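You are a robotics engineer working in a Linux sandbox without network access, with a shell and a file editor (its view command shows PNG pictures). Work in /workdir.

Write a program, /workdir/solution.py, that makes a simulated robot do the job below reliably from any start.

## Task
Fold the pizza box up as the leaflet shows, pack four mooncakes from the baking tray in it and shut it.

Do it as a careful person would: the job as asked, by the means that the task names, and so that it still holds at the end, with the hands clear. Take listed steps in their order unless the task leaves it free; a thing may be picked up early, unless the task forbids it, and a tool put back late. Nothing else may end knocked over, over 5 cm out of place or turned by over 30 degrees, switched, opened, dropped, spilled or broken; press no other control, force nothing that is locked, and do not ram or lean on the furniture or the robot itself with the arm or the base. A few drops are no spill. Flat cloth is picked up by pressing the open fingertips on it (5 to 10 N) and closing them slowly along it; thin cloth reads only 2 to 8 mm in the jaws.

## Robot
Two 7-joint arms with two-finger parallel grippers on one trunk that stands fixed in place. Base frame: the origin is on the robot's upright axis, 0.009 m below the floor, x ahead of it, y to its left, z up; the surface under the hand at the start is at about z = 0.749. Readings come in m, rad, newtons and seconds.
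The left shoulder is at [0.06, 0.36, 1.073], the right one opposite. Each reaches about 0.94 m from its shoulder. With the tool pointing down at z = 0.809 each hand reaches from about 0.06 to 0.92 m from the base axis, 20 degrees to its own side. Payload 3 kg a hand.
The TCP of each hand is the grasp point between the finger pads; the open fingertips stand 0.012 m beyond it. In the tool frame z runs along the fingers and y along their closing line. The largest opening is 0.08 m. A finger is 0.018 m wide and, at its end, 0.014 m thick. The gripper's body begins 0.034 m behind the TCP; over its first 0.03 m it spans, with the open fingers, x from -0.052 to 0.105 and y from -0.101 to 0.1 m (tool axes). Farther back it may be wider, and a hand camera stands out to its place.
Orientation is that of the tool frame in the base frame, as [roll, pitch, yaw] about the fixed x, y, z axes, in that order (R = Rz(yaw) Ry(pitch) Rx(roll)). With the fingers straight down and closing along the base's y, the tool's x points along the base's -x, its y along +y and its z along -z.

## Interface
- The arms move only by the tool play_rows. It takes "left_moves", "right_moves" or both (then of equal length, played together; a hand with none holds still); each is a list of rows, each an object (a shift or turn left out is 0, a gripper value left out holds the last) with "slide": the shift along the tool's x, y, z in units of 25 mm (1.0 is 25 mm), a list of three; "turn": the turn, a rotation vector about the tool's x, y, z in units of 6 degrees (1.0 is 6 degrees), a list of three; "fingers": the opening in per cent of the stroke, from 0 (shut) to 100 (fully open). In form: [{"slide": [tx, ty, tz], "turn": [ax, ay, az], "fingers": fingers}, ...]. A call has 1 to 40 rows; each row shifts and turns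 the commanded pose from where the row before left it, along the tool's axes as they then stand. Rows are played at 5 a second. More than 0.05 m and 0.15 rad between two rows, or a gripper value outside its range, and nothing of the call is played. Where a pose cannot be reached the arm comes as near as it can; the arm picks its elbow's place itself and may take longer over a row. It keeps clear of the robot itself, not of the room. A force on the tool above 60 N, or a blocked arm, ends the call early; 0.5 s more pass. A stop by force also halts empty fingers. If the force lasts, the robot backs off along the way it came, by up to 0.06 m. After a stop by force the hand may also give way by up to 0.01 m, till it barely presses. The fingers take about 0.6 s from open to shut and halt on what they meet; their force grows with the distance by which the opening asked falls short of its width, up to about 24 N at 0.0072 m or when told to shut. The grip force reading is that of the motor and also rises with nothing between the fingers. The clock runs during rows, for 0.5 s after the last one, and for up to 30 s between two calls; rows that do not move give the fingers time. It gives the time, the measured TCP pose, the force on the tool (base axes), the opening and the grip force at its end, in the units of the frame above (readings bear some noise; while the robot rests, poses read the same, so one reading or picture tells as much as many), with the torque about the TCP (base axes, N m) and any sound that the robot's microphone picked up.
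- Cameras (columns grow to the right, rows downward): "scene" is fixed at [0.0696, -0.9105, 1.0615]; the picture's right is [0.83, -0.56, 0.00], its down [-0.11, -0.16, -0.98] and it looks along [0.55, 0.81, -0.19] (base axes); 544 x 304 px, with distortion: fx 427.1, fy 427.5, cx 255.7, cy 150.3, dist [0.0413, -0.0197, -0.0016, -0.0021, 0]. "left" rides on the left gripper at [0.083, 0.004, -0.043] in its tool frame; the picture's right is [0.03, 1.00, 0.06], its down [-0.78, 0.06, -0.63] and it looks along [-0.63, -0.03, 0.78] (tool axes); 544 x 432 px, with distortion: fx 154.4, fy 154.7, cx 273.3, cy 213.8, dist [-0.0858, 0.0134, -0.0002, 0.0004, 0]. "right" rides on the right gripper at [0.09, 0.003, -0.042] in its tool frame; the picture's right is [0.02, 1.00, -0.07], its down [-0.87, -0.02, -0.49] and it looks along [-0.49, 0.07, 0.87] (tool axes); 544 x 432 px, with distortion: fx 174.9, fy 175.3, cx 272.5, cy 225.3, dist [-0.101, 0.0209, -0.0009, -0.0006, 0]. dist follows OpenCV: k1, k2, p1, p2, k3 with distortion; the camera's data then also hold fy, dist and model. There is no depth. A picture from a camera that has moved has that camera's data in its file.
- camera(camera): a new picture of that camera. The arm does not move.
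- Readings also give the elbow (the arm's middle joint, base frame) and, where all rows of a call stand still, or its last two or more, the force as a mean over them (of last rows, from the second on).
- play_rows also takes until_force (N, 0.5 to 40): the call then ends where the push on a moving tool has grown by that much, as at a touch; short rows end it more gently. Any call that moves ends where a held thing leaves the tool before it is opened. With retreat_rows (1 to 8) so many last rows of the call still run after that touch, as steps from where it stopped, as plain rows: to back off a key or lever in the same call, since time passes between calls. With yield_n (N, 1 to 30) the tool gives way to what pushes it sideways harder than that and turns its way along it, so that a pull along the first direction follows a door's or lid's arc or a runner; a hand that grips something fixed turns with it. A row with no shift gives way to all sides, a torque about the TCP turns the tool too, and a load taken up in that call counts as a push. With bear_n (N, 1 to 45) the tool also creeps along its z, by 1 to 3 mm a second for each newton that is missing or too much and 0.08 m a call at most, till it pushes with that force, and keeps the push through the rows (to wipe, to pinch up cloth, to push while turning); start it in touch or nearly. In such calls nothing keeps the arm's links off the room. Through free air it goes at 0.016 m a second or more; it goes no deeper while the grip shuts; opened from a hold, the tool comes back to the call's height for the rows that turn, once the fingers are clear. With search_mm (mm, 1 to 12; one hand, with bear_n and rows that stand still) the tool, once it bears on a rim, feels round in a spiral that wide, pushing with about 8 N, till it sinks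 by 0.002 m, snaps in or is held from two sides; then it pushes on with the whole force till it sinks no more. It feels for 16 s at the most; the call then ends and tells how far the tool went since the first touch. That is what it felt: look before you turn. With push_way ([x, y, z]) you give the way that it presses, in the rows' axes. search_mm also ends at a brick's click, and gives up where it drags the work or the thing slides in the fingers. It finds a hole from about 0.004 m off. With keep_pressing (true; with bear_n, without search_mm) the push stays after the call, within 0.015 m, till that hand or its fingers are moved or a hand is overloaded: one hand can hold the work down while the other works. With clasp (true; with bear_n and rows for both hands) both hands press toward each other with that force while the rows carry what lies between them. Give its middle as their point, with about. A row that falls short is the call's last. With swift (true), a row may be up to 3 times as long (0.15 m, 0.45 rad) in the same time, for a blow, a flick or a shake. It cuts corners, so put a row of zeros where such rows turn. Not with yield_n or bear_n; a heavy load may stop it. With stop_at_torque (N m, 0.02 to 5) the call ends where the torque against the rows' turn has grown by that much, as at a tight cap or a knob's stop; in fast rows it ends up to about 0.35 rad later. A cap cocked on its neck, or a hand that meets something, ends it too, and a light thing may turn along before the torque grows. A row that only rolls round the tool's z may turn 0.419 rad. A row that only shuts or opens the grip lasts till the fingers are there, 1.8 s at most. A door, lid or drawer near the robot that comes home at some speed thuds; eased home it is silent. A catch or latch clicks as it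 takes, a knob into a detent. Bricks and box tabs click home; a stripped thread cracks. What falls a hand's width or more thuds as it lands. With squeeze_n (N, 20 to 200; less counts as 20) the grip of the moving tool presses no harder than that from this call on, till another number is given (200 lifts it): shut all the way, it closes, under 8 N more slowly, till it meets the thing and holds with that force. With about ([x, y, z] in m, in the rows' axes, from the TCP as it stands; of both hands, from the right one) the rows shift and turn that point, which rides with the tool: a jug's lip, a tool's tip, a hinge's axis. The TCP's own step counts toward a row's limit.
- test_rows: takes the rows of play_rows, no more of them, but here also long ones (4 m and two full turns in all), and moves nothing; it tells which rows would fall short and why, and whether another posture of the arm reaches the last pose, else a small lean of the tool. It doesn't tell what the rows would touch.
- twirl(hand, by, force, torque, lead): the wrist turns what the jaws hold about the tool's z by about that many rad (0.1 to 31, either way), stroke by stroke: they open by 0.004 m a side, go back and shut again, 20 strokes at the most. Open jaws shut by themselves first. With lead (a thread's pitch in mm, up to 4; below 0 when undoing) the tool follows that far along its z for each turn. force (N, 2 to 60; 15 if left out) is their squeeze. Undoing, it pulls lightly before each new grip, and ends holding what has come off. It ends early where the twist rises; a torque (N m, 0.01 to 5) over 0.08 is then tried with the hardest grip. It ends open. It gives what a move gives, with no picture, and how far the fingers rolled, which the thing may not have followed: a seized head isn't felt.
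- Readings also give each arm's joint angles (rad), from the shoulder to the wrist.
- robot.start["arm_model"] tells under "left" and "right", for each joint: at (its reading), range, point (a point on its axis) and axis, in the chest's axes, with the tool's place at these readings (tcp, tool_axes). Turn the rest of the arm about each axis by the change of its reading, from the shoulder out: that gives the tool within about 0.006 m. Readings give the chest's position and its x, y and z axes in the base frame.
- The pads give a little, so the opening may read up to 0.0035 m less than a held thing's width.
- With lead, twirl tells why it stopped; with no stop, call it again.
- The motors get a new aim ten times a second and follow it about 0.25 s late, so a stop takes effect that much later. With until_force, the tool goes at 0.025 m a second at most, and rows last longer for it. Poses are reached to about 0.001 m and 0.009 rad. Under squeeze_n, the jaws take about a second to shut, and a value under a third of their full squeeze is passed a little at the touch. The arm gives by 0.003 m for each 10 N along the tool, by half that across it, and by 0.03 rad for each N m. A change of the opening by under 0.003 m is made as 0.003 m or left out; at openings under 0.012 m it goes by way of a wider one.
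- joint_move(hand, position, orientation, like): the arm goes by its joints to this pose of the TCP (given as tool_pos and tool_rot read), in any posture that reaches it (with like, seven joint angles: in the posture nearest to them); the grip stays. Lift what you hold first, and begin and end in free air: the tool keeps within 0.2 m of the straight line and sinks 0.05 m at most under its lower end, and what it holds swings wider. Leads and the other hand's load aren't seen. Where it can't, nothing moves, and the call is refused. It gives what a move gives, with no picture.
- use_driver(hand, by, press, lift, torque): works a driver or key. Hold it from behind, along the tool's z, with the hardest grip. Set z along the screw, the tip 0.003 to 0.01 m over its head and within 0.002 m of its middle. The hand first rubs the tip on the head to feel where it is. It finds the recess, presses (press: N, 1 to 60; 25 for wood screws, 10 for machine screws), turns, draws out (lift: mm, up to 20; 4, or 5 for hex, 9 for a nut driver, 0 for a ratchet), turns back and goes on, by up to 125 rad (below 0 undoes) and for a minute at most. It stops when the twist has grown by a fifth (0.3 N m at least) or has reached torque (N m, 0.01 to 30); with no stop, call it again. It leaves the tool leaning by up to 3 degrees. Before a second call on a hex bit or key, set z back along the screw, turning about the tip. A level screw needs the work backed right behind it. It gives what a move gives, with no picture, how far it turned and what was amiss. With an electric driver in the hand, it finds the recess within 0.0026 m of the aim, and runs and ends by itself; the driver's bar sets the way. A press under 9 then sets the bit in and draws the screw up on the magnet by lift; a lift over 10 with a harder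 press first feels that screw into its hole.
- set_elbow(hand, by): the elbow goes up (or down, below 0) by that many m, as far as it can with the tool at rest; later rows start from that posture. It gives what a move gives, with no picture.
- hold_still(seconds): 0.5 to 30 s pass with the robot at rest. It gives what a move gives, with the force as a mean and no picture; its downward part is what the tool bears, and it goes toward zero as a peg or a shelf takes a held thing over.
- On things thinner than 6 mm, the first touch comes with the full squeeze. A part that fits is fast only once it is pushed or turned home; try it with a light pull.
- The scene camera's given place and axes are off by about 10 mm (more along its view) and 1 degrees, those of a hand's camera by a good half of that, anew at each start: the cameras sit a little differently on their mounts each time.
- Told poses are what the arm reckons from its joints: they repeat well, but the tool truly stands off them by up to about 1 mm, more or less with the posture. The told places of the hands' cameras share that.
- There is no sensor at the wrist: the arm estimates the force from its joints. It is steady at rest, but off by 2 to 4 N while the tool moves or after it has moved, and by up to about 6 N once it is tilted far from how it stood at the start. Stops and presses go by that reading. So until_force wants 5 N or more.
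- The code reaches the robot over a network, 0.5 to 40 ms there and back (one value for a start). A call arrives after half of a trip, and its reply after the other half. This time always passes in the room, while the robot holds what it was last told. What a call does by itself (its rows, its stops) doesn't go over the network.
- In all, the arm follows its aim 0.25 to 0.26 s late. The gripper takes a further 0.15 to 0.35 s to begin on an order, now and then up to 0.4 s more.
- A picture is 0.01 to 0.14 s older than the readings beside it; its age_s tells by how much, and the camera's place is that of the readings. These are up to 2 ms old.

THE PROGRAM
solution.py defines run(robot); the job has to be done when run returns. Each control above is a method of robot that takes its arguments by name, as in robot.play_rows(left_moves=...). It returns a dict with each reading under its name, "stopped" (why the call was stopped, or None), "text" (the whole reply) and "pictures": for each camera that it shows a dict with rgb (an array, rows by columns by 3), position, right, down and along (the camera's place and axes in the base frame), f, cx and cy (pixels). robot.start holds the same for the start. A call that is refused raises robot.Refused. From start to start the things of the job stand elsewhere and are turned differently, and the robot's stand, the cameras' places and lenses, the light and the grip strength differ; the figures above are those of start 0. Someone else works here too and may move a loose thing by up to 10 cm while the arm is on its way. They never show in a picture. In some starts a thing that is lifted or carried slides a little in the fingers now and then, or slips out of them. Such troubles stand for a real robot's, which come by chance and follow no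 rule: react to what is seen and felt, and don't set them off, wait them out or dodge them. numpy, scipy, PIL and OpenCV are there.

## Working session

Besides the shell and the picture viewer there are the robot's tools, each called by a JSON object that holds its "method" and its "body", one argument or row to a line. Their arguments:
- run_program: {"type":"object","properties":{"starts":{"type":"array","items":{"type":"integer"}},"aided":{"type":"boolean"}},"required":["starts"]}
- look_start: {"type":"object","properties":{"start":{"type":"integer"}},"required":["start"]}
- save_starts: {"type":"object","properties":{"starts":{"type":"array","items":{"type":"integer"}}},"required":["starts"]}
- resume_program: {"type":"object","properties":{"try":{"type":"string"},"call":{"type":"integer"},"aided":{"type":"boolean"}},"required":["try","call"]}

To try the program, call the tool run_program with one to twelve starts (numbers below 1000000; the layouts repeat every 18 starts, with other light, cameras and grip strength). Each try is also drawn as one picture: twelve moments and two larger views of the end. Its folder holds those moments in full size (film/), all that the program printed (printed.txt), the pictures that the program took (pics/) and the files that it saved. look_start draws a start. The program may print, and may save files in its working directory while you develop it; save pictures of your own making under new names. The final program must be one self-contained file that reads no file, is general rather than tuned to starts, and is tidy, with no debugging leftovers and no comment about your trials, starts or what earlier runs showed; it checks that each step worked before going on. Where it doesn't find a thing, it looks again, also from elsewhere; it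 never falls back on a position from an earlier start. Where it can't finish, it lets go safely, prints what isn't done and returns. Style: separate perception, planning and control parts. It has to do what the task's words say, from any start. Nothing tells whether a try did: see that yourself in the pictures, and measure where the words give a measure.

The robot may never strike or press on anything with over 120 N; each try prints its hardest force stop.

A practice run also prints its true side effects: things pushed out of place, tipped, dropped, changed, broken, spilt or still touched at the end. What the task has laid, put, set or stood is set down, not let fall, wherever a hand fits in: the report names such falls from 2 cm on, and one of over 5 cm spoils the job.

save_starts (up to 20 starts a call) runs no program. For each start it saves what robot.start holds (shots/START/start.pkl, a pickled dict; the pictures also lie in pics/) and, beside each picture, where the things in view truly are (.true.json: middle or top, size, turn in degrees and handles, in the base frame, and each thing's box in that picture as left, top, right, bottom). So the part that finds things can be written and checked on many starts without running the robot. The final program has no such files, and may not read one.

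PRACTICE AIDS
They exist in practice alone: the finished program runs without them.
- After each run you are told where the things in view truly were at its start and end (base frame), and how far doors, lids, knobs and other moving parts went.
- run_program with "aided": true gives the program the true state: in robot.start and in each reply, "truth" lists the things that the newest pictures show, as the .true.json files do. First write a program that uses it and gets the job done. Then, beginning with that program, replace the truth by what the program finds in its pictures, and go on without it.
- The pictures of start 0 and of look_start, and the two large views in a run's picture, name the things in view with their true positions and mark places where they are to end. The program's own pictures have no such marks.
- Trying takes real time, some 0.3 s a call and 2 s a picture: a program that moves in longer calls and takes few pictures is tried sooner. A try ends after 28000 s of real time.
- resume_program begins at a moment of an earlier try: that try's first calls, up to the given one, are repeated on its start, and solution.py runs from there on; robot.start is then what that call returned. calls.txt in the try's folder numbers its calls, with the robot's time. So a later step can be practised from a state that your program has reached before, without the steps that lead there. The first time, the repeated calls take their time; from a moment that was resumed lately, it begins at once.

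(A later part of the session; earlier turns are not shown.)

```bash
cd /workdir && cat src/planning.py src/geometry.py
```

```text
# ---------------------------------------------------------------------------
# Planning: the arms, and where on the table a step has room
# ---------------------------------------------------------------------------

FOREARM = ((290, 0, 57), (230, 0, 55), (180, 50, 42), (140, 78, 30), (110, 84, 30), (80, 88, 32),
           (50, 92, 34), (0, 80, 52), (0, 35, 52), (0, 0, 50))
HAND = np.array([(0, 0, -245, 48), (0, 0, -210, 48), (0, 0, -175, 48), (0, 0, -135, 46), (60, 0, -125, 28),
                 (-35, 0, -60, 22), (-35, 0, -85, 22), (55, 0, -65, 15), (88, 0, -50, 20)]
                + [(0, y, z, radius) for y in (-78, -39, 0, 39, 78) for z, radius in ((-57, 24), (-90, 27))], float)
BALL = np.array([(cos(a) * cos(b), sin(a) * cos(b), sin(b)) for a in range(0, 360, 40) for b in (-65, -22, 22, 65)])
SWIVEL = {LEFT: 20.0, RIGHT: 35.0}
ELBOW_RANGE = (0.7, 2.95)
FULL_OPENING = 80.0


def dot(a, b):
    return (a * b).sum(axis=-1)


class Kinematics:
    """One arm's joints, from the model that the robot tells.  Takes single postures or many at once."""

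    def __init__(self, start, hand):
        model = start["arm_model"][hand]
        chest = shift(*np.multiply(start["chest position"], 1000.0))
        chest[:3, :3] = np.transpose(start["chest axes"])
        self.side = 1.0 if hand == LEFT else -1.0
        self.home = np.array(model["at"])
        self.limits = np.array(model["range"])
        self.limits[3] = ELBOW_RANGE
        self.points = apply(chest, np.multiply(model["point"], 1000.0))
        self.axes = np.array(model["axis"]) @ chest[:3, :3].T
        self.tool = chest @ shift(*np.multiply(model["tcp"], 1000.0))
        self.tool[:3, :3] = chest[:3, :3] @ np.transpose(model["tool_axes"])
        self.twists = np.zeros((7, 4, 4))
        self.twists[:, :3, :3] = np.cross(np.eye(3), self.axes[:, None])
        self.twists[:, :3, 3] = np.cross(self.points, self.axes)

    def forward(self, joints):
        """Tool pose, and a point on and the direction of each joint's axis."""
        pose, points, axes = np.eye(4), [], []
        for k, twist in enumerate(self.twists):
            angle = (joints[..., k] - self.home[k])[..., None, None]
            pose = pose @ (np.eye(4) + np.sin(angle) * twist + (1 - np.cos(angle)) * (twist @ twist))
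            points.append(pose[..., :3, :3] @ self.points[k] + pose[..., :3, 3])
            axes.append(pose[..., :3, :3] @ self.axes[k])
        return pose @ self.tool, np.array(points), np.array(axes)

    def swivel(self, points):
        """Angle by which the elbow is swung outward about the line from shoulder to wrist."""
        line = points[4] - points[0]
        line /= np.linalg.norm(line, axis=-1, keepdims=True)
        outward = np.cross((0.0, 0.0, 1.0), line)
        elbow = points[3] - points[0]
        return np.degrees(np.arctan2(self.side * dot(elbow, outward), dot(elbow, np.cross(line, outward))))

    def _guess(self, pose, swivel):
        reach = pose[..., :3, 3] - 207.0 * pose[..., :3, 2] - self.points[0]
        bearing = np.degrees(np.arctan2(reach[..., 1], reach[..., 0]))
        roll = wrap(self.side * (yaw_of(pose) - bearing) - 135.0) - 45.0
        return np.radians(np.stack(np.broadcast_arrays(
            -self.side * bearing - swivel, 10.0 + 0.7 * swivel, swivel, 115.0, -0.5 * swivel, 50.0, roll), axis=-1))

    def solve(self, pose, swivel=None, seed=None):
        """Joint angles for a tool pose, and by how many mm they miss it.

        Without a swivel the joints move as little as they can from `seed`.
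        """
        joints = self._guess(pose, swivel) if seed is None else np.array(seed, float)
        step = np.zeros(7)
        for _ in range(4 if swivel is None else 17):
            joints += step / np.maximum(1.0, 2.0 * np.abs(step).max(axis=-1, keepdims=True))
            now, points, axes = self.forward(joints)
            twist = Rotation.from_matrix(pose[..., :3, :3] @ np.swapaxes(now[..., :3, :3], -1, -2)).as_rotvec()
            miss = [(pose - now)[..., :3, 3] / 1000.0, twist]
            columns = [np.cross(axes, now[..., :3, 3] - points) / 1000.0, axes]
            if swivel is not None:
                side = self.side * np.cross(points[3] - points[0], points[4] - points[0])
                side *= (np.linalg.norm(points[4] - points[0], axis=-1) / dot(side, side))[..., None]
                swing = dot(np.cross(axes, points[3] - points), side)[..., None]
                swing[3:] = 0.0
                miss.append(0.3 * np.radians(swivel - self.swivel(points))[..., None])
                columns.append(0.3 * swing)
            miss, slopes = np.concatenate(miss, axis=-1), np.moveaxis(np.concatenate(columns, axis=-1), 0, -2)
            step = np.linalg.solve(slopes @ np.swapaxes(slopes, -1, -2) + 1e-5 * np.eye(7),
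                                   slopes @ miss[..., None])[..., 0]
        if seed is None:
            middle = self.limits[6].mean()
            joints[..., 6] = middle + np.radians(wrap(np.degrees(joints[..., 6] - middle)))
        return joints, 1000.0 * np.abs(miss).max(axis=-1)

    def margin(self, joints):
        """Least distance of a joint from its ends."""
        return np.degrees(np.minimum(joints - self.limits[:, 0], self.limits[:, 1] - joints).min(axis=-1))

    def balls(self, joints):
        """Middles and radii of balls that fill the arm and its hand."""
        pose, points, axes = self.forward(joints)
        shoulder, upper, elbow, wrist = points[[0, 2, 3, 4]]
        along, inward = -self.side * axes[4], -self.side * axes[5]
        arm = [(shoulder + share * (upper - shoulder), 60.0) for share in (0.4, 0.6, 0.8)]
        arm += [(elbow + offset * axes[3], 56.0) for offset in (-58.0, 0.0, 58.0)]
        arm += [(wrist - back * along + offset * inward, radius) for back, offset, radius in FOREARM]
        middles, radii = zip(*arm)
        return (np.concatenate([np.stack(middles, axis=-2), apply(pose, HAND[:, :3])], axis=-2),
                np.r_[radii, HAND[:, 3]])


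def gripper_shapes(pose, opening):
    """Convex parts of a gripper: its fingers and its body."""
    parts = [[(x, side * (opening / 2 + y), z) for z, half, thick in ((14, 11, 16), (-5, 12, 17), (-34, 14, 32))
              for x in (-half, half) for y in (-2, thick)] for side in (1, -1)]
    parts += [[(x, y + dy, z) for x in (-32, 32) for dy in (0, 51) for z in (-33, -60)] for y in range(-102, 102, 51)]
    return [apply(pose, part) for part in parts]


def looking(mount, target, bearing, slant, distance):
    """Tool pose that shows `target` to the camera at `mount`, from `bearing` and `slant` off the vertical."""
    sight = mount[:3, 2] - 0.15 * mount[:3, 1]
    lean = slant - np.degrees(np.arctan2(-sight[0], sight[2]))
    return tool(target, bearing, lean, bearing, tip=mount[:3, 3] + distance * sight / np.linalg.norm(sight))


class Scene:
    """What stands round the box: the table's edges, the leaflet and the baking tray."""

    def __init__(self, edges, leaflet, tray):
        self.edges, self.leaflet, self.tray = edges, leaflet, tray

    def clearance(self, points):
        """Distance of points from the leaflet and from the tray with its cakes; below 0 inside them."""
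        sheet = LEAFLET_HEIGHT / cos(LEAFLET_LEAN) / 2
        distances = []
        for pose, half in ((self.leaflet @ turn("y", LEAFLET_LEAN) @ shift(100, 0, sheet), (100, LEAFLET_HALF, sheet)),
                           (self.leaflet @ shift(100), (100, LEAFLET_HALF, 0.0)),
                           (self.tray @ shift(z=-100), (TRAY_HALF[0] + 5, TRAY_HALF[1] + 5, 100 + CAKE_TOP))):
            beyond = np.abs(apply(inverse(pose), points)) - half
            distances.append(np.linalg.norm(beyond.clip(0), axis=-1) + beyond.max(axis=-1).clip(None, 0))
        return np.min(distances, axis=0)

    def inland(self, points):
        """Distance of points from the table's edges; below 0 where they overhang."""
        return np.min([apply(inverse(edge), points)[..., 0] for edge in self.edges], axis=0)


class Work:
    """The words in which the steps are written.  Poses are given in the box's frame."""

    def __init__(self, box, last=(), opening=()):
        self.box = box
        self.last = dict(last)
        self.opening = {LEFT: FULL_OPENING, RIGHT: FULL_OPENING, **dict(opening)}

    def play(self, paths, speed, spin=40.0, opening=None):
        """Moves the hands along {hand: [poses]}."""
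        for hand, path in paths.items():
            self.last[hand] = path[-1]
            if opening is not None:
                self.opening[hand] = opening

    def go(self, hand, poses, speed=200.0, **options):
        self.play({hand: poses}, speed, **options)

    def together(self, left, right, speed):
        self.play({LEFT: left, RIGHT: right}, speed)

    def by(self, hand, step, speed=200.0):
        self.go(hand, [shift(*step) @ self.last[hand]], speed)

    def reach(self, hand, pose, opening=None, swivel=None):
        """Goes through free air, rolling the wrist and swinging the elbow as needed."""
        Work.play(self, {hand: [pose]}, 0.0, opening=opening)

    def carry(self, route):
        """Takes the box, with both hands as they stand to it, through a row of frames."""

    def grip(self, hand, opening):
        self.opening[hand] = opening

    def pinch(self, hand, part, thickness=(1.5, 5.0)):
        """Shuts the fingers on a part of the box and makes sure that they hold it."""
        self.opening[hand] = thickness[1]

    def wait(self, seconds):
        """Gives a crease the time to set."""

    def feel_table(self, hand):
        """Learns how high the table is under a hand that hovers just over it."""

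    def clicks(self):
        """How many clicks have been heard."""
        return 2

    def expect(self, angles):
        self.box = Box(self.box.frame, {**self.box.angles, **angles})

    def look(self, hands, spread=()):
        """Measures the box's place, and whatever else `spread` names."""

    def require(self, condition, problem):
        """Ends the step unless the condition holds."""


class Rehearsal(Work):
    """Goes through steps in thought for many places of the box at once and notes how tight they get."""

    ROOM = {"joints": 16.0, "arms": 35.0, "trunk": 40.0, "things": 25.0, "box": 15.0, "edge": 40.0}

    def __init__(self, kinematics, scene, frames, box, last=(), opening=()):
        super().__init__(box, (), opening)
        self.kinematics, self.scene, self.frames = kinematics, scene, frames
        self.joints, self.balls = {}, {}
        self.room, self.lack = dict.fromkeys(self.ROOM, np.inf), 0.0
        for hand, pose in dict(last).items():
            self.reach(hand, pose)

    def _note(self, kind, room):
        self.room[kind] = np.minimum(self.room[kind], room.reshape(len(self.frames), -1).min(axis=1))

    def _settle(self, weight):
        for kind, wanted in self.ROOM.items():
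            self.lack = self.lack + weight * np.clip(1.0 - self.room[kind] / wanted, 0.0, None) ** 2
            self.room[kind] = np.inf

    def _stand(self, hand, pose, swivel=None):
        arm = self.kinematics[hand]
        self.joints[hand], miss = arm.solve(self.frames @ pose, swivel, None if swivel else self.joints[hand])
        middles, radii = self.balls[hand] = arm.balls(self.joints[hand])
        tips = apply(self.frames @ pose, [(0.0, side * (self.opening[hand] / 2 + 7), 3.0) for side in (1, -1)])
        self._note("joints", arm.margin(self.joints[hand]) - miss)
        self._note("trunk", np.linalg.norm(middles[:, 3:, :2], axis=2) - radii[3:] - 70.0)
        self._note("things", self.scene.clearance(middles) - radii)
        self._note("things", self.scene.clearance(tips) - 12.0)

    def _compare_arms(self):
        if len(self.balls) == 2:
            (a, radii_a), (b, radii_b) = self.balls.values()
            squares = dot(a, a)[:, :, None] + dot(b, b)[:, None] - 2 * a @ np.swapaxes(b, 1, 2)
            self._note("arms", np.sqrt(np.abs(squares)) - radii_a[:, None] - radii_b)

    def play(self, paths, speed, spin=40.0, opening=None):
        steps = cut_paths(self.last, paths, 60.0, 25.0)
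        super().play(paths, speed, opening=opening)
        for poses in zip(*steps.values()):
            for hand, pose in zip(steps, poses):
                self._stand(hand, pose)
            self._compare_arms()

    def reach(self, hand, pose, opening=None, swivel=None):
        super().reach(hand, pose, opening)
        self._stand(hand, pose, swivel or SWIVEL[hand])
        self._compare_arms()

    def expect(self, angles):
        super().expect(angles)
        outline = apply(self.frames, Box(np.eye(4), self.box.angles).carry(*Box.marks[:2])[::5])
        self._note("box", self.scene.clearance(outline))
        self._note("edge", self.scene.inland(apply(self.frames, np.r_[outline_of("floor", 0), [(LID_END, -30, 0)]])))

    def carry(self, route):
        self._settle(1.0)
        for self.frames in route:
            for hand, pose in self.last.items():
                self._stand(hand, pose)
            self._compare_arms()
            self.expect({})
            self._settle(0.35)

    def cost(self, step, *arguments):
        """How badly a step lacks room; 0 where it has plenty, 1 or more where something would touch."""
        self.lack = 0.0
        self.expect({})
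        step(self, *arguments)
        self._settle(1.0)
        return self.lack


def frames_at(places, z):
    return np.array([flat_pose(x, y, z, yaw) for x, y, yaw in places])


def place_of(frame):
    return np.array([frame[0, 3], frame[1, 3], wrap(yaw_of(frame) + 90.0) - 90.0])


def places_round(middle, steps, counts):
    spans = [step * np.arange(-count, count + 1) for step, count in zip(steps, counts)]
    return middle + np.stack(np.meshgrid(*spans), axis=-1).reshape(-1, 3)


def choose_place(kinematics, scene, work, steps, held):
    """The frame, near the present one if possible, in which the box leaves most room for the steps."""
    here, z = place_of(work.box.frame), work.box.frame[2, 3]

    def best(places):
        travel = np.linalg.norm((places - here) * (1.0, 1.0, 3.0), axis=1)
        cost = 0.1 * (travel > 0) + 0.0004 * travel + (travel / 900.0) ** 2
        if held:
            route = [frames_at(here + share * (places - here), z) for share in (0.35, 0.7, 1.0)]
            trial = Rehearsal(kinematics, scene, route[0], work.box, work.last, work.opening)
            cost += trial.cost(Rehearsal.carry, route)
        else:
            trial = Rehearsal(kinematics, scene, frames_at(places, z), work.box)
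        return places[(cost + sum(trial.cost(*step) for step in steps)).argmin()]

    rough = best(places_round(here if held else (530.0, -150.0, -90.0), (24.0, 44.0, 8.0), (4, 4, 4)))
    return frames_at([best(places_round(rough, (7.0, 12.0, 2.5), (3, 3, 3)))], z)[0]


def cut_paths(start, paths, length, angle):
    """Cuts {hand: [poses]} into steps no longer than `length` and `angle`, equally many for each hand."""
    steps = {hand: [] for hand in paths}
    last = start
    for k in range(max(len(path) for path in paths.values())):
        goal = {hand: path[min(k, len(path) - 1)] for hand, path in paths.items()}
        count = 1 + int(max(max(np.linalg.norm(goal[hand][:3, 3] - last[hand][:3, 3]) / length,
                                np.linalg.norm(rotation_between(last[hand], goal[hand])) / angle) for hand in paths))
        for hand in paths:
            steps[hand] += [blend(last[hand], goal[hand], (i + 1) / count) for i in range(count)]
        last = goal
    return steps
import contextlib
import itertools
import re

import cv2
import numpy as np
from scipy import ndimage, optimize
from scipy.spatial.transform import Rotation

# ---------------------------------------------------------------------------
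# Geometry.  Lengths are in mm, angles in degrees, poses are 4 x 4 matrices.
# ---------------------------------------------------------------------------

LEFT, RIGHT = "left", "right"
HANDS = (LEFT, RIGHT)


class Failed(Exception):
    """A step could not be done."""


class Stopped(Failed):
    """The robot ended a move early."""


def cos(a):
    return np.cos(np.radians(a))


def sin(a):
    return np.sin(np.radians(a))


def wrap(a):
    return (a + 180.0) % 360.0 - 180.0


def shift(x=0.0, y=0.0, z=0.0):
    pose = np.eye(4)
    pose[:3, 3] = x, y, z
    return pose


def turn(axis, angle):
    pose = np.eye(4)
    i, j = {"x": (1, 2), "y": (2, 0), "z": (0, 1)}[axis]
    pose[i, i] = pose[j, j] = cos(angle)
    pose[j, i] = sin(angle)
    pose[i, j] = -pose[j, i]
    return pose


def flat_pose(x, y, z, yaw):
    return shift(x, y, z) @ turn("z", yaw)


def yaw_of(pose):
    return np.degrees(np.arctan2(pose[..., 1, 0], pose[..., 0, 0]))


def inverse(pose):
    return np.linalg.inv(pose)


def apply(pose, points):
    """Points carried by a pose, or by each of a row of poses."""
    origin = pose[:3, 3] if pose.ndim == 2 else pose[:, None, :3, 3]
    return np.asarray(points, float) @ np.swapaxes(pose[..., :3, :3], -1, -2) + origin


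def rotation_between(a, b):
    """Rotation vector (degrees, in the axes of a) that leads from a to b."""
    return np.degrees(Rotation.from_matrix(a[:3, :3].T @ b[:3, :3]).as_rotvec())


def blend(a, b, share):
    pose = np.eye(4)
    pose[:3, :3] = a[:3, :3] @ Rotation.from_rotvec(np.radians(rotation_between(a, b)) * share).as_matrix()
    pose[:3, 3] = a[:3, 3] + share * (b[:3, 3] - a[:3, 3])
    return pose


TIP = (0.0, 0.0, 12.0)


def tool(point, camera, lean=0.0, towards=0.0, tip=TIP):
    """Pose of a downward tool whose point `tip` lies at `point`.

    `camera` is the bearing on which the hand's camera stands out; the wrist
    leans by `lean` on the bearing `towards`.
    """
    return (shift(*point) @ turn("z", towards) @ turn("y", lean) @ turn("z", camera - towards)
            @ turn("x", 180) @ shift(*(-np.asarray(tip, float))))
```

```bash
cd /workdir && cat src/dev.py mk.py ed.py lg; sed -n 1,75p src/model.py; ls
```

```text
import pickle, base64, time
np.set_printoptions(precision=1,suppress=True,linewidth=200)
NAMES={'left side':'LS','right side':'RS','left front ear':'LFE','right front ear':'RFE','front wall':'FW','wall top':'WT','inner wall':'IW','left back ear':'LBE','right back ear':'RBE','back wall':'BW','lid':'LID','left lid wing':'LW','right lid wing':'RW','lid flap':'FL'}
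MINE=dict(zip(['far side','near side','far front ear','near front ear','front','top','inner','far back ear','near back ear','back','lid','far wing','near wing','flap'],NAMES))
LOG=[]
def log(*a): LOG.append(' '.join(map(str,a))); open('log.txt','a').write(LOG[-1]+'\n')
class Spy:
    def __init__(s,robot,n0=0):
        s._r=robot; s.cakes=[]; s.n=n0; s.T={}; s.live=set(); s.k=0; s.start=robot.start; s.Refused=robot.Refused; s.last=robot.start; s._u(robot.start); s.job=None
    def _u(s,r):
        if 'truth' in r:
            s.live=set(); s.cakes=[t for t in r['truth'] if t['name']=='mooncake']
            for t in r['truth']:
                k=t['name'].replace('pizza box ',''); s.T[k]=t; s.live.add(k)
    def __getattr__(s,name):
        f=getattr(s._r,name)
        def g(**kw):
            s.n+=1; r=f(**kw); s._u(r)
            if name=='camera':
                w=s.job and s.job.work
                pickle.dump({**r,'state':{k:v for k,v in s.last.items() if k not in('pictures','truth')},'n':s.n,'box':w and (w.box.frame,w.box.angles),'mounts':s.job.eyes.corrections},open('P%03d.pkl'%s.n,'wb'))
            elif 'left_tool_pos' in r: s.last=r
            return r
        return g
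def ang(s):
    T=s.T; w=s.job.work
    if 'pizza box' not in T or not w: return ''
    b=T['pizza box']; d=apply(inverse(w.box.frame),np.array(b['centre'])*1000)
    hide='LS RS LFE RFE FW WT IW'.split() if w.box.angles['top']>80 else []
    return '#%.0f,%.0f,%.0f y%.0f t%s '%(*d,wrap(b['yaw']+90-yaw_of(w.box.frame)),b['tilt'])+' '.join(f"{v}{'' if k in s.live else '~'}{T[k]['now']:.0f}" for k,v in NAMES.items() if k in T and abs(T[k]['now'])>1.5 and v not in hide)
def show(a,h):
    s=a.robot; B=s.job.work.box.frame if s.job.work else np.eye(4); R=B[:3,:3].T; f=lambda v,n=0:','.join(f'{x:.{n}f}' for x in v)
    ex=[l[:150] for l in a.reading['text'].split('\n') if l and not l.startswith(('time','left_','right_','chest','left joints','right joints'))]
    log(s.n,h[0],f(apply(inverse(B)@a.pose(h),TIP)),'e',f(R@a.lag(h),1),'F',f(R@a.reading[h+'_ft_force']),'w%.1f/%.1f'%(a.opening(h),a.squeeze(h)) if 38<a.opening(h)<54 and h==LEFT else 'w%.0f'%a.opening(h),ang(s),*ex)
def wrapm(cls,name,after):
    o=getattr(cls,name)
    def g(s,*a,**k):
        try: return o(s,*a,**k)
        finally: after(s,*a,**k)
    setattr(cls,name,g)
wrapm(Arms,'move',lambda s,p,*a,**k:[show(s,h) for h in p])
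wrapm(Arms,'grip',lambda s,h,*a,**k:show(s,h))
wrapm(Arms,'wait',lambda s,t:log(s.robot.n,'wait',ang(s.robot)))
_fit=fit_outline
def fit_outline(*a,**k):
    global FIT
    FIT=_fit(*a,**k); return FIT
def looked(w,hands,spread=(),*a,**k):
    s=w.arms.robot; log(s.n,'LOOK %.2f'%FIT[2],ang(s).split(' t')[0],*['%s=%.0f(%s)±%.0f'%(NAMES[MINE[k]],FIT[0].angles[k],'%.0f'%s.T[MINE[k]]['now'] if MINE[k] in s.live else '?',FIT[1][k]) for k in spread if k in MINE])
wrapm(Bench,'look',looked)
_see=Packer._see
def see(p,views,*a):
    c=_see(p,views,*a); s=p.arms.robot; T=np.array([t['centre'] for t in s.cakes]).reshape(-1,3)*1000
    log(s.n,'CAKES',c and '%.2f D%.1f h%.1f'%(FIT[2],2*c.radius,c.height),s.cakes[:1] and s.cakes[0]['size'],len(T),'scores',*['%.2f'%x[1] for x in search_cakes(views[:1],p.table)],'err',*['%.1f'%np.linalg.norm((T-f)[:,:2],axis=1).min() for f in (c.feet if c and len(T) else ())])
    return c
Packer._see=see
def run(robot):
    st=pickle.loads(base64.b64decode(STATE)) if STATE else None
    spy=Spy(robot,st['n'] if st else 0)
    if st:
        job=Job.__new__(Job); spy.job=job; job.work=None; spy.T={**st['T'],**spy.T}; spy.start=spy.last=st['reading']
        job.kinematics={h:Kinematics(st['start'],h) for h in HANDS}; job.arms=Arms(spy,job.kinematics); job.arms.aim=st['aim']
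        job.eyes=Eyes.__new__(Eyes); job.eyes.arms=job.arms; job.eyes.__dict__.update(st['eyes']); job.table=st['table']; job.scene=Scene(*st['scene'])
        job.work=Bench(job.arms,job.eyes,Box(*st['box'])); job.work.__dict__.update(st['work']); start=st['start']
    else:
        job=Job(spy); spy.job=job; start={k:v for k,v in robot.start.items() if k in('arm_model','chest position','chest axes')}
    t0=time.time()
    for i,(name,stage) in enumerate(job.stages()):
        if st and i<st['i']: continue
        if i>UPTO: break
        w=job.work
        if w:
            pickle.dump(dict(i=i,n=spy.n,T=spy.T,start=start,reading={k:v for k,v in job.arms.reading.items() if k not in('pictures','truth')},aim=job.arms.aim,eyes={k:v for k,v in job.eyes.__dict__.items() if k!='arms'},table=job.table,scene=(job.scene.edges,job.scene.leaflet,job.scene.tray),box=(w.box.frame,w.box.angles),work={k:v for k,v in w.__dict__.items() if k not in('arms','eyes','box')}),open('mark_%d.pkl'%i,'wb'))
        log('==',i,name,spy.n,place_of(w.box.frame) if w else '')
        try: stage()
        except (Failed,robot.Refused) as e:
            log('FAILED',e); print('FAILED',i,name,e); print('\n'.join(LOG[-4:-1]))
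            for c in ('left','right','scene'): spy.camera(camera=c)
            return
    print('done',LOG[-1])
#!/usr/bin/env python3
"""mk.py [final | upto [rundir stage]] -> solution.py"""
import sys,glob,base64,pickle,os
src='\n\n'.join(open(f'src/{p}.py').read() for p in ['geometry','model','perception','planning','steps','control','job'])
if sys.argv[1:2]!=['final']:
    st=''
    if len(sys.argv)>2:
        b=open(f'runs/{sys.argv[2]}/mark_{sys.argv[3]}.pkl','rb').read(); st=base64.b64encode(b).decode(); print('resume',sys.argv[2],pickle.loads(b)['n'])
    src+='\n\n'+open('src/dev.py').read()+f'\nSTATE={st!r}\nUPTO={sys.argv[1] if len(sys.argv)>1 else 99}\n'+(open('tmp/extra.py').read() if os.path.exists('tmp/extra.py') else '')
open('solution.py','w').write(src); compile(src,'s','exec')
def rep(f,a,b,n=1):
    p=f'/workdir/src/{f}.py'; s=open(p).read(); assert s.count(a)>=1 and (n==0 or s.count(a)==n),(f,a[:60],s.count(a)); open(p,'w').write(s.replace(a,b))
def cut(f,a,z,b):
    "replace from a up to (not including) z; z None = end"
    p=f'/workdir/src/{f}.py'; s=open(p).read(); assert s.count(a)==1,(f,a[:60],s.count(a)); i=s.index(a); j=len(s) if z is None else s.index(z,i+1); open(p,'w').write(s[:i]+b+s[j:])
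def add(f,b):
    open(f'/workdir/src/{f}.py','a').write(b)
#!/bin/bash
# lg run from to
sed -n "/== $2 /,/== ${3:-999} /p" /workdir/runs/$(ls /workdir/runs | grep "^$1" | head -1)/log.txt | sed 's/ t0 / /; s/ y-\?0 / /; s/[A-Z]*~-\?[0-9]* \?//g; s/[LR]BE8[5-9] \?//g' | cut -c1-${4:-190}
# ---------------------------------------------------------------------------
# The box.  Its frame lies on the table under the middle of its floor, with
# x toward the lid and y away from the robot.
# ---------------------------------------------------------------------------

CARD = 3.0
SKIN = CARD / 2
HALF_LENGTH, HALF_WIDTH, WALL = 86.6, 81.6, 48.0
EAR_ROOT, WALL_TOP = 83.2, 6.9
LID_ROOT = HALF_LENGTH + WALL
LID_LENGTH, LID_HALF_WIDTH = 163.9, 77.0
LID_END = LID_ROOT + LID_LENGTH
FAR, NEAR = 1, -1
SIDE_NAME = {FAR: "far", NEAR: "near"}


def strip(x0, half0, x1, half1):
    return [(x0, half0), (x1, half1), (x1, -half1), (x0, -half0)]


def cut_panels():
    """name: (parent, a point of the crease, bearing across the crease, outline on the flat blank)."""
    inner = -LID_ROOT - WALL_TOP
    panels = {
        "floor": (None, (0, 0), 0, strip(-HALF_LENGTH, HALF_WIDTH, HALF_LENGTH, HALF_WIDTH)),
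        "front": ("floor", (-HALF_LENGTH, 0), 180, strip(-HALF_LENGTH, 82, -LID_ROOT, 82)),
        "top": ("front", (-LID_ROOT, 0), 180, strip(-LID_ROOT, 79, inner, 79)),
        "inner": ("top", (inner, 0), 180, strip(inner, 78, -188, 76)),
        "back": ("floor", (HALF_LENGTH, 0), 0, strip(HALF_LENGTH, 82, LID_ROOT, 82)),
        "lid": ("back", (LID_ROOT, 0), 0, strip(LID_ROOT, LID_HALF_WIDTH, LID_END, LID_HALF_WIDTH)),
        "flap": ("lid", (LID_END, 0), 0, strip(LID_END, 72, 339, 61)),
    }
    for side, name in SIDE_NAME.items():
        for part, parent, point, bearing, outline in (
                ("side", "floor", (0, HALF_WIDTH), 90,
                 [(-EAR_ROOT, HALF_WIDTH), (-EAR_ROOT, 129.6), (EAR_ROOT, 129.6), (EAR_ROOT, HALF_WIDTH)]),
                ("front ear", name + " side", (-EAR_ROOT, 0), 180,
                 [(-EAR_ROOT, 84.5), (-143.5, 84.5), (-143.5, 118), (-125, 128), (-EAR_ROOT, 128)]),
                ("back ear", name + " side", (EAR_ROOT, 0), 0,
                 [(EAR_ROOT, 84.5), (138.8, 84.5), (138.8, 118), (120, 128), (EAR_ROOT, 128)]),
                ("tab", "inner", (-188, 0), 180, [(-188, 29), (-190.5, 29), (-190.5, 61), (-188, 61)]),
                ("wing", "lid", (0, LID_HALF_WIDTH), 90,
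                 [(140, LID_HALF_WIDTH), (151.5, 97), (184, 117.4), (277.7, 117.4), (292.7, LID_HALF_WIDTH)])):
            panels[name + " " + part] = (parent, (point[0], side * point[1]), side * bearing,
                                         [(x, side * y) for x, y in outline])
    return panels


PANELS = cut_panels()
CREASES = {name: (flat_pose(*point, SKIN, bearing), inverse(flat_pose(*point, SKIN, bearing)))
           for name, (_, point, bearing, _) in PANELS.items()}
# Two opposite notches in the blank's outline, each as a point on and the outward normal of its two edges.
NOTCHES = ((((-143.5, -90.0), (-1.0, 0.0)), ((-150.0, -78.0), (0.0, -1.0))),
           (((139.2, 100.0), (1.0, 0.0)), ((151.5, 97.0), (-0.532, 0.847))))


def outline_of(name, z):
    return np.array([(x, y, z) for x, y in PANELS[name][3]], float)


def mark_edges():
    """Points along all panels' edges: the panel's number, the point, the edge's direction."""
    marks = []
    for number, name in enumerate(PANELS):
        corners = outline_of(name, 0.0)
        for a, b in zip(corners, np.roll(corners, -1, axis=0)):
            length = np.linalg.norm(b - a)
            marks += [(number, a + (b - a) * along / length, (b - a) / length)
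                      for along in np.linspace(3.0, length - 3.0, int(length / 5.0))]
    return [np.array(column) for column in zip(*marks)]


class Box:
    """The box's frame and the angles {panel: angle} of its creases."""

dev0.py
devlib.py
dry.py
ed.py
kin.py
lg
mk.py
old
pics
q
runs
shots
solution.py
src
start0
tmp
```

```bash
cd /workdir && ./mk.py && ls tmp/extra.py; for s in 25 26 32; do echo S$s; ./lg 068_start$s 2 3 150; done
```

```text
S25
== 2 crease the sides 62 [ 554.6 -168.7 -108.6]
63 l -150,-20,191 e 0.0,-0.0,0.4 F -1,-0,0 w80 #0,0,1 
65 r 170,70,170 e -0.5,0.3,-0.0 F -1,2,-0 w80 #0,0,1 
68 LOOK 0.99 #1,1,1 y-0
69 r 10,100,21 e 0.2,0.4,-0.3 F 1,0,-1 w80 #1,1,1 
70 l -10,-153,8 e 0.1,-0.6,0.3 F 0,-0,1 w0 #1,1,1 
71 l -10,-152,0 e 0.0,0.0,0.0 F -2,-1,2 w0 #1,1,1  stopped in row 5 (left hand): the force on the tool changed by as much as was asked; the commanded 
72 l -10,-152,0 e 0.0,0.0,2.5 F -3,-3,6 w0 #1,1,1 
73 l -10,-153,7 e 0.1,-0.2,0.3 F -2,-1,-1 w0 #1,1,1 
74 r 10,101,4 e -0.3,0.4,11.4 F 8,-8,29 w80 #1,1,1 
75 l -9,-141,2 e 0.6,-3.1,0.4 F -1,-6,2 w0 #0,1,1 
76 l -10,-76,136 e -0.4,-2.5,1.2 F -2,-8,3 w0 #-1,23,56 t42 LS41 RS8 FW2 BW13
77 wait #-1,23,56 t42 LS41 RS8 FW2 BW13
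78 l -10,-147,62 e -0.4,-0.3,1.0 F -1,-0,0 w0 #-0,3,17 t11 LS11 FW2 BW2
79 l -49,-115,27 e 0.7,0.4,0.7 F 1,-1,-1 w60 #-0,3,17 t11 LS11 FW2 BW2
80 l -47,-81,72 e 0.4,-0.4,1.1 F 2,-2,-1 w60 #-0,7,28 t19 LS19 FW2 BW5
81 l -48,-79,71 e 0.1,2.4,0.5 F 1,3,-1 w3 #-1,7,30 t20 LS20 RS33 FW3 BW5
82 r 10,100,71 e -0.3,-0.0,-0.4 F 0,-1,-1 w80 #-0,7,30 t20 LS20 RS34 BW4
83 l -48,-88,17 e 0.3,0.7,0.4 F 0,2,0 w3 #-1,1,2 LS20 RS64
== 3 raise the sides 83 [ 554.7 -168.1 -108.7]
S26
== 2 crease the sides 62 [ 467.9 -271.3 -106.3]
63 l -150,-20,190 e -0.2,-0.4,0.1 F 0,-2,-1 w80 #-1,1,1 
65 r 170,70,170 e -0.4,-0.3,0.4 F -3,-1,2 w80 #-1,1,1 
68 LOOK 0.99 #-0,0,1 y0
69 r 10,100,21 e 0.2,-0.3,-0.3 F 0,-0,2 w80 #-0,0,1 
70 l -10,-152,8 e 0.1,0.6,0.8 F 1,1,1 w0 #-0,0,1 
71 l -10,-151,0 e 0.0,0.0,0.0 F 1,-1,1 w0 #-0,0,1  stopped in row 5 (left hand): the force on the tool changed by as much as was asked; the commanded 
72 l -10,-151,0 e 0.0,0.0,2.5 F -1,-1,6 w0 #-0,0,1 
73 l -9,-153,7 e 0.6,-0.5,-0.5 F 1,-1,1 w0 #-0,0,1 
74 r 10,100,4 e 0.1,-0.2,11.7 F 7,-10,34 w80 #-0,0,1 
75 l -9,-142,1 e 0.9,-4.3,0.1 F 0,-8,-0 w0 #-0,0,1 
76 l -10,-77,135 e 0.3,-3.7,0.4 F -3,-7,5 w0 #-0,22,55 y-1 t42 LS41 RS8 FW2 BW14
77 wait #-0,22,55 t42 LS41 RS8 FW2 BW14
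78 l -10,-148,61 e -0.0,-1.1,0.1 F 2,-0,0 w0 #0,4,16 t11 LS11 FW2 BW2
79 l -49,-117,25 e 0.7,-1.2,-0.9 F 2,1,3 w60 #0,4,16 t11 LS11 FW2 BW2
80 l -46,-85,71 e 2.3,-4.2,0.9 F 2,-6,2 w60 #-1,5,26 t18 LS18 FW3 BW5
81 l -46,-82,71 e 2.1,-0.9,0.7 F 6,-1,2 w3 #-1,7,28 y-1 t19 LS19 RS35 FW3 BW5
82 r 11,99,71 e 0.8,-0.8,0.3 F 0,-2,-1 w80 #-2,7,28 t19 LS19 RS36 BW4
83 l -47,-89,20 e 0.0,0.0,0.0 F 3,-1,-1 w3 #-3,2,1 LS19 RS63 stops so far: 1, the hardest at 60 N stopped in row 8 (left hand): the force on the tool 
FAILED a move ended early (stopped in row 8 (left hand): the force on the tool passed its limit at 60 N (the readings are from after the stop); the co
S32
== 2 crease the sides 80 [ 525.9 -281.9 -101.1]
81 l -150,-20,190 e 0.3,0.0,-0.1 F -1,-0,-1 w80 #1,0,1 
83 r 170,69,171 e -0.3,-0.6,0.7 F -0,0,-0 w80 #1,0,1 
86 LOOK 0.99 #1,-0,1 y0
87 r 11,100,21 e 0.8,-0.3,-0.4 F -0,-1,-1 w80 #1,-0,1 
88 l -10,-153,7 e -0.2,-0.4,0.1 F -2,0,-0 w0 #1,-0,1 
89 l -10,-152,-5 e 0.2,0.1,0.3 F -1,-0,0 w0 #1,-0,1 
90 l -10,-152,7 e -0.2,0.1,0.4 F -0,-0,-1 w0 #1,-0,1 
91 r 9,101,4 e -0.9,1.3,11.6 F 2,-4,25 w80 #-1,2,1 
92 l -9,-139,2 e 0.7,-2.0,1.1 F -2,-5,3 w0 #-0,4,1 
93 l -11,-74,135 e -0.7,-0.2,0.3 F -2,-2,-2 w0 #-1,4,1 
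94 wait #-1,4,1 
95 l -10,-147,62 e -0.4,0.3,0.6 F -1,-0,-1 w0 #-1,4,1 
96 l -50,-117,26 e -0.1,-0.8,0.3 F -2,-1,-1 w60 #-1,4,1 
97 l -48,-81,72 e 0.2,0.1,1.6 F -1,-1,-2 w60 #-1,4,1 
98 l -48,-81,72 e -0.3,-0.2,1.1 F -1,-1,-2 w0 #-1,4,1 
FAILED the fingers missed the near sidels: cannot access 'tmp/extra.py': No such file or directory
```

```bash
cd /workdir && for s in 25 31; do echo S$s; ./lg 068_start$s 5 6 170 | sed 's/[LR]BE-\?[0-9]* \?//g; s/\(BW\|LID\|LW\|RW\|FL\)-\?[0-9]* \?//g'; done; for r in runs/064* runs/068*; do echo $r $(sed -n '/== 5 /,/== 6 /p' $r/log.txt | grep ' l -1[67]' | head -2 | sed 's/[LR][BF]E~\?-\?[0-9]* \?//g; s/\(BW\|LID\|LW\|RW\|FL\|RS\)~\?-\?[0-9]* \?//g' | cut -d' ' -f3-); done
```

```text
S25
== 5 raise the front wall 111 [ 556.  -169.1 -108.2]
112 l -189,61,132 e 0.6,0.6,1.2 F 2,0,1 w0 #-0,-0,1 LS89 RS77 LFE77 
113 r 52,87,62 e 0.0,0.3,-0.3 F 3,-0,0 w3 #0,2,28 t14 LS54 LFE77 RFE76
114 l -184,21,119 e 0.8,1.5,0.6 F 1,1,2 w49.9/0.1 #0,2,28 t14 LS54 LFE77 RFE76
116 l -185,42,38 e -0.1,0.5,0.7 F 0,-1,2 w49.9/0.1 #0,2,28 t14 LS54 LFE77 RFE76
117 l -152,35,63 e -4.3,0.7,0.6 F -6,-2,1 w50.7/2.6 #3,2,27 t14 LS54 LFE77 RFE76 FW8 WT8 IW7
118 l -147,34,63 e 0.6,0.0,0.2 F 4,2,-0 w3 #0,2,27 t15 LS53 LFE77 RFE76 FW13 WT18 IW23 
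119 l -135,40,50 e -0.8,-0.2,-0.5 F -1,-0,2 w3 #1,-1,3 t1 LS68 LFE77 RFE76 FW36 WT11 IW14
119 r 52,87,16 e 0.3,0.6,2.8 F 4,1,7 w3 #1,-1,3 t1 LS68 LFE77 RFE76 FW36 WT11 IW14
120 l -135,40,50 e -0.9,-0.2,0.1 F -1,-1,0 w16 #1,-1,2 t1 LS67 LFE77 RFE76 FW33 WT10 IW13
121 l -136,40,51 e -1.3,0.0,0.2 F -2,-1,2 w3 #1,-1,2 LS67 LFE77 RFE76 FW37 WT11 IW14
122 l -87,40,72 e -1.2,0.2,1.3 F -4,-2,3 w3 #2,-0,1 LS68 RS76 LFE88 RFE88 FW86 WT3 IW3
123 r 53,82,17 e 0.4,0.7,2.8 F 1,3,6 w3 #2,1,1 LS90 RS76 LFE89 RFE89 FW87 WT3 IW3
124 l -132,41,54 e -0.2,0.4,0.7 F -1,1,3 w3 #2,-0,1 LS89 RS76 LFE86 RFE76 FW44 WT7 IW10
125 l -132,40,53 e -0.1,0.4,-0.5 F 2,0,0 w44.2/0.0 #2,1,1 LS89 RS76 LFE86 RFE76 FW42 WT6 IW9
126 l -162,40,106 e -0.3,0.3,0.4 F 2,-1,1 w44.2/0.0 #1,0,1 LS89 RS76 LFE86 RFE76 FW42 WT6 IW9
== 6 lock the inner wall 126 [ 556.  -169.1 -108.2]
S31
== 5 raise the front wall 113 [ 446.5 -315.5 -108.3]
114 l -189,61,130 e 0.5,0.6,0.3 F 1,1,-1 w0 #-0,-1,1 LS89 RS77 LFE80 
115 r 50,86,63 e -1.1,-0.3,0.3 F -0,-1,-1 w3 #-1,1,28 t14 LS53 LFE80 RFE78
116 l -184,21,119 e 0.1,1.0,1.3 F -1,2,1 w49.5/0.0 #-1,1,27 t14 LS54 LFE80 RFE78
118 l -185,42,38 e -0.2,0.2,1.1 F 0,2,1 w49.5/0.1 #-1,1,28 t14 LS54 LFE80 RFE78
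119 l -152,35,63 e -4.6,0.7,0.8 F -7,-0,0 w50.8/2.8 #3,2,26 t15 LS54 LFE80 RFE78 FW8 WT9 IW9
120 l -153,36,63 e -5.2,1.0,1.0 F -8,-1,2 w3 #4,4,25 t15 LS54 LFE80 RFE77 FW3 WT33 IW23
121 l -142,42,53 e -7.9,1.6,3.1 F -17,-4,7 w3 #5,1,2 t1 LS68 LFE80 RFE77 FW20 WT33 IW14
121 r 55,89,16 e 4.4,2.6,2.8 F 14,1,6 w3 #5,1,2 t1 LS68 LFE80 RFE77 FW20 WT33 IW14
122 l -137,40,52 e -2.8,0.4,1.8 F -5,1,2 w17 #3,0,1 LS68 LFE80 RFE77 FW14 WT38 IW22
123 l -140,41,53 e -5.5,0.9,2.5 F -9,-0,3 w6 #3,0,1 LS68 LFE80 RFE77 FW17 WT40 IW17
FAILED the fingers missed the front wall
runs/064_start0 -162,40,106 e -0.5,-0.4,0.5 F 1,-0,1 w44.3/0.1 #-1,1,1 y0 t0 LS89 FW44 WT6 IW8
runs/064_start1
runs/064_start14 -163,39,105 e -0.8,-0.5,-0.4 F -0,1,1 w44.1/0.1 #2,-1,1 y0 t0 LS89 FW42 WT6 IW9
runs/064_start3 -163,40,104 e -0.9,-0.5,-1.0 F 2,-2,-1 w44.6/0.0 #1,-2,1 y-0 t0 LS89 FW43 WT6 IW10
runs/064_start4 -162,40,104 e -0.3,-0.2,-0.9 F -1,-0,0 w43.7/0.0 #2,0,1 y0 t0 LS89 FW42 WT6 IW9
runs/064_start5 -162,40,106 e -0.5,-0.1,0.6 F 0,2,-2 w44.5/0.0 #2,0,2 y-0 t0 LS89 FW42 WT6 IW8
runs/068_start25 -162,40,106 e -0.3,0.3,0.4 F 2,-1,1 w44.2/0.0 #1,0,1 y0 t0 LS89 FW42 WT6 IW9
runs/068_start26
runs/068_start28 -163,40,105 e -0.8,0.4,-0.7 F 0,3,-2 w44.2/0.1 #1,1,2 y0 t0 LS89 FW43 WT6 IW8
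runs/068_start29 -162,40,105 e -0.2,-0.4,0.0 F 1,-0,-0 w43.9/0.1 #2,2,1 y-0 t0 LS89 FW42 WT6 IW8
runs/068_start30 -162,40,105 e -0.1,0.0,-0.3 F -1,0,2 w43.6/0.0 #0,-0,1 y-0 t0 LS89 FW44 WT5 IW8
runs/068_start31
runs/068_start32
runs/068_start33 -162,40,105 e -0.6,0.3,0.1 F 1,-0,-1 w44.2/0.0 #-1,-1,1 y-0 t0 LS89 FW43 WT6 IW8
runs/068_start34 -162,40,105 e -0.1,0.1,0.1 F -2,-1,0 w44.3/0.1 #0,-0,1 y0 t0 LS89 FW42 WT10 IW7
runs/068_start35 -162,40,104 e 0.0,0.1,0.0 F -0,-1,-1 w43.9/0.2 #2,-1,1 y1 t0 LS89 FW41 WT14 IW5
```

```bash
cd /workdir && for r in runs/06[0-8]*; do l=$(sed -n '/== 5 /,/== 6 /p' $r/log.txt | grep -A1 ' l -15[0-9],3' | head -2 | sed 's/[LR][BF]E~\?-\?[0-9]* \?//g; s/\(BW\|LID\|LW\|RW\|FL\|RS\|LS\)~\?-\?[0-9]* \?//g' | cut -d' ' -f4-); [ -n "$l" ] && echo ${r#runs/} $l; done; ls runs/068_start31 runs/068_start31/film runs/068_start31/pics | head -60; cat kin.py | head -60
```

```text
060_start14 e -4.4,0.1,0.0 F -6,-1,-2 w51.3/2.3 #4,1,27 y1 t15 FW9 WT8 IW7 e -4.7,0.1,0.5 F -5,-2,3 w3 #6,3,25 y1 t15 FW6 WT34 IW18
060_start6 e -4.7,1.1,0.7 F -8,-3,1 w50.5/2.9 #3,4,26 y-1 t15 FW8 WT9 IW9 e -5.2,1.1,1.0 F -10,-5,2 w2 #4,4,25 y-1 t15 FW3 WT34 IW22
064_start1 e -3.4,0.5,0.9 F -8,-1,1 w50.0/2.3 #4,3,27 y0 t14 FW8 WT9 IW8 e -3.1,0.7,1.0 F -8,-2,1 w2 #5,4,24 y0 t15 FW5 WT30 IW23
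064_start5 e -4.4,0.8,0.8 F -6,-0,-1 w51.1/2.1 #4,3,27 y-0 t15 FW8 WT8 IW7 e 0.5,0.4,-0.2 F 3,2,1 w3 #1,1,27 y-0 t15 FW13 WT18 IW23
068_start25 e -4.3,0.7,0.6 F -6,-2,1 w50.7/2.6 #3,2,27 y0 t14 FW8 WT8 IW7 e 0.6,0.0,0.2 F 4,2,-0 w3 #0,2,27 y0 t15 FW13 WT18 IW23
068_start29 e -4.2,0.8,0.3 F -7,-0,2 w50.5/2.6 #5,4,26 y-0 t14 FW8 WT9 IW8 e -0.1,0.1,0.3 F 2,5,2 w3 #2,2,26 y-0 t14 FW14 WT18 IW23
068_start31 e -4.6,0.7,0.8 F -7,-0,0 w50.8/2.8 #3,2,26 y0 t15 FW8 WT9 IW9 e -5.2,1.0,1.0 F -8,-1,2 w3 #4,4,25 y0 t15 FW3 WT33 IW23
068_start34 e -4.2,0.8,0.7 F -9,-2,1 w50.5/2.6 #3,4,26 y0 t15 FW8 WT10 IW9 e -1.2,0.5,1.3 F -4,-1,1 w3 #2,3,26 y0 t15 FW12 WT25 IW18
068_start35 e -4.2,0.3,0.1 F -7,-1,-1 w51.2/1.9 #4,4,28 y-0 t15 FW8 WT8 IW7 e -2.8,0.3,0.5 F -5,-3,1 w3 #7,3,26 y1 t15 FW8 WT31 IW18
runs/068_start31:
P001.pkl
P002.pkl
P012.pkl
P015.pkl
P018.pkl
P021.pkl
P024.pkl
P027.pkl
P030.pkl
P033.pkl
P036.pkl
P039.pkl
P042.pkl
P045.pkl
P050.pkl
P051.pkl
P064.pkl
P065.pkl
P070.pkl
P071.pkl
P088.pkl
P103.pkl
P124.pkl
P125.pkl
P126.pkl
calls.txt
film
film.png
log.txt
mark_1.pkl
mark_2.pkl
mark_3.pkl
mark_4.pkl
mark_5.pkl
pics
printed.txt
solution.py

runs/068_start31/film:
00_0s.png
01_22s.png
02_32s.png
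03_50s.png
04_73s.png
05_96s.png
06_114s.png
07_132s.png
08_160s.png
09_189s.png
10_211s.png
11_236s.png

runs/068_start31/pics:
000_left.json
000_left.png
000_right.json
000_right.png
000_scene.json
000_scene.png
import pickle
exec(open('/workdir/src/geometry.py').read())
import os
if os.path.exists('/workdir/src/model.py'): exec(open('/workdir/src/model.py').read())
exec(open('/workdir/src/planning.py').read())
np.set_printoptions(precision=2,suppress=True,linewidth=200)
_s=pickle.load(open('/workdir/shots/0/start.pkl','rb'))
K={h:Kinematics(_s,h) for h in HANDS}
for _k in K.values(): _k.limits[3,1]=2.95
def gap(ql,qr):
    a,ra=K[LEFT].balls(ql); b,rb=K[RIGHT].balls(qr)
    d=np.linalg.norm(a[:,None]-b,axis=2)-ra[:,None]-rb
    return round(d.min()),tuple(int(i) for i in np.unravel_index(d.argmin(),d.shape))
def follow(k,q,pose): return k.solve(pose,None,q)[0]
exec(open('/workdir/src/steps.py').read())
exec(open('/workdir/src/perception.py').read())
def rpose(r,h):
    p=shift(*np.multiply(r[h+'_tool_pos'],1000.)); p[:3,:3]=Rotation.from_euler('xyz',r[h+'_tool_rot']).as_matrix(); return p
import glob
def hiding(st,h):
    hide=[s for k in HANDS for s in gripper_shapes(rpose(st,k),1000*st[k+'_gripper_width'])]
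    o=LEFT if h==RIGHT else RIGHT
    return hide+[m+1.15*r*BALL for m,r in zip(*K[o].balls(np.array(st[o+'_joint angles'])))]
def views(d,mounts=None):
    out=[]; mounts=mounts or {h:np.zeros(6) for h in HANDS}
    for f in sorted(glob.glob(f'/workdir/runs/{d}/P[0-9]*.pkl')):
        p=pickle.load(open(f,'rb')); (h,pic),=p['pictures'].items()
        if h=='scene': continue
        v=View(pic,mounts[h],hiding(p['state'],h)); v.hand=h; v.n=p['n']; v.raw=pic; v.truth=p.get('truth',[]); v.state=p['state']; v.T={t['name'].replace('pizza box ',''):t for t in v.truth}; out.append(v)
    return out
def tile(ims,cols,out='/workdir/tmp/a.png',scale=1):
    ims=list(ims)
    while len(ims)%cols: ims.append(ims[0]*0)
    a=np.vstack([np.hstack(ims[i:i+cols]) for i in range(0,len(ims),cols)])
    if scale!=1: a=cv2.resize(a,None,fx=scale,fy=scale,interpolation=cv2.INTER_AREA if scale<1 else cv2.INTER_CUBIC)
    cv2.imwrite(out,a[...,::-1] if a.ndim==3 else a)
def vis(v): return np.ascontiguousarray(np.clip(v.rgb*190*(0.5+0.5*v.clear[...,None]),0,255).astype('uint8'))
def surveyed(d,z):
    M={h:np.zeros(6) for h in HANDS}; V=views(d,M)
    box,_,sh=fit_outline(V,Box(search_blank(V,z)[0]),dict(x=20,y=20,yaw=5),list(M.values()))
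    T={}
    for v in V: T.update(v.T)
    return V,box,T
import warnings; warnings.simplefilter("ignore")
def layout(s):
    L=pickle.load(open(f'/workdir/tmp/layout{s}.pkl','rb')); return L,Scene([L['edge']],L['leaflet'],L['tray'])
class Loud(Rehearsal):
    def _settle(s,w):
        s.worst={k:min(np.min(v),getattr(s,'worst',{}).get(k,np.inf)) for k,v in s.room.items()}; Rehearsal._settle(s,w)
    def cost(s,*a): s.worst={}; return Rehearsal.cost(s,*a)
    def _stand(s,hand,pose,swivel=None):
        Rehearsal._stand(s,hand,pose,swivel)
        if not hasattr(s,'log'): s.log=[]
        q=s.joints[hand][0]; k=K[hand]; m=np.degrees(np.minimum(q-k.limits[:,0],k.limits[:,1]-q)); c,r=s.balls[hand]; cl=s.scene.clearance(c[0])-r
        s.log.append((round(m.min()),hand[0]+str(m.argmin()+1)+'+-'[int(q[m.argmin()]<k.limits[m.argmin()].mean())],tuple(pose[:3,3].round().astype(int).tolist()),'sw%d'%k.swivel(k.forward(q)[1]),round(cl.min()),int(cl.argmin())))
def pviews(d,ns=None):
    out=[]
    for f in sorted(glob.glob(f'/workdir/runs/{d}/P[0-9]*.pkl')):
        if ns is not None and int(f[-7:-4]) not in ns: continue
        p=pickle.load(open(f,'rb')); (h,pic),=p['pictures'].items()sed: can't read runs/066_start14/log.txt: No such file or directory
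```

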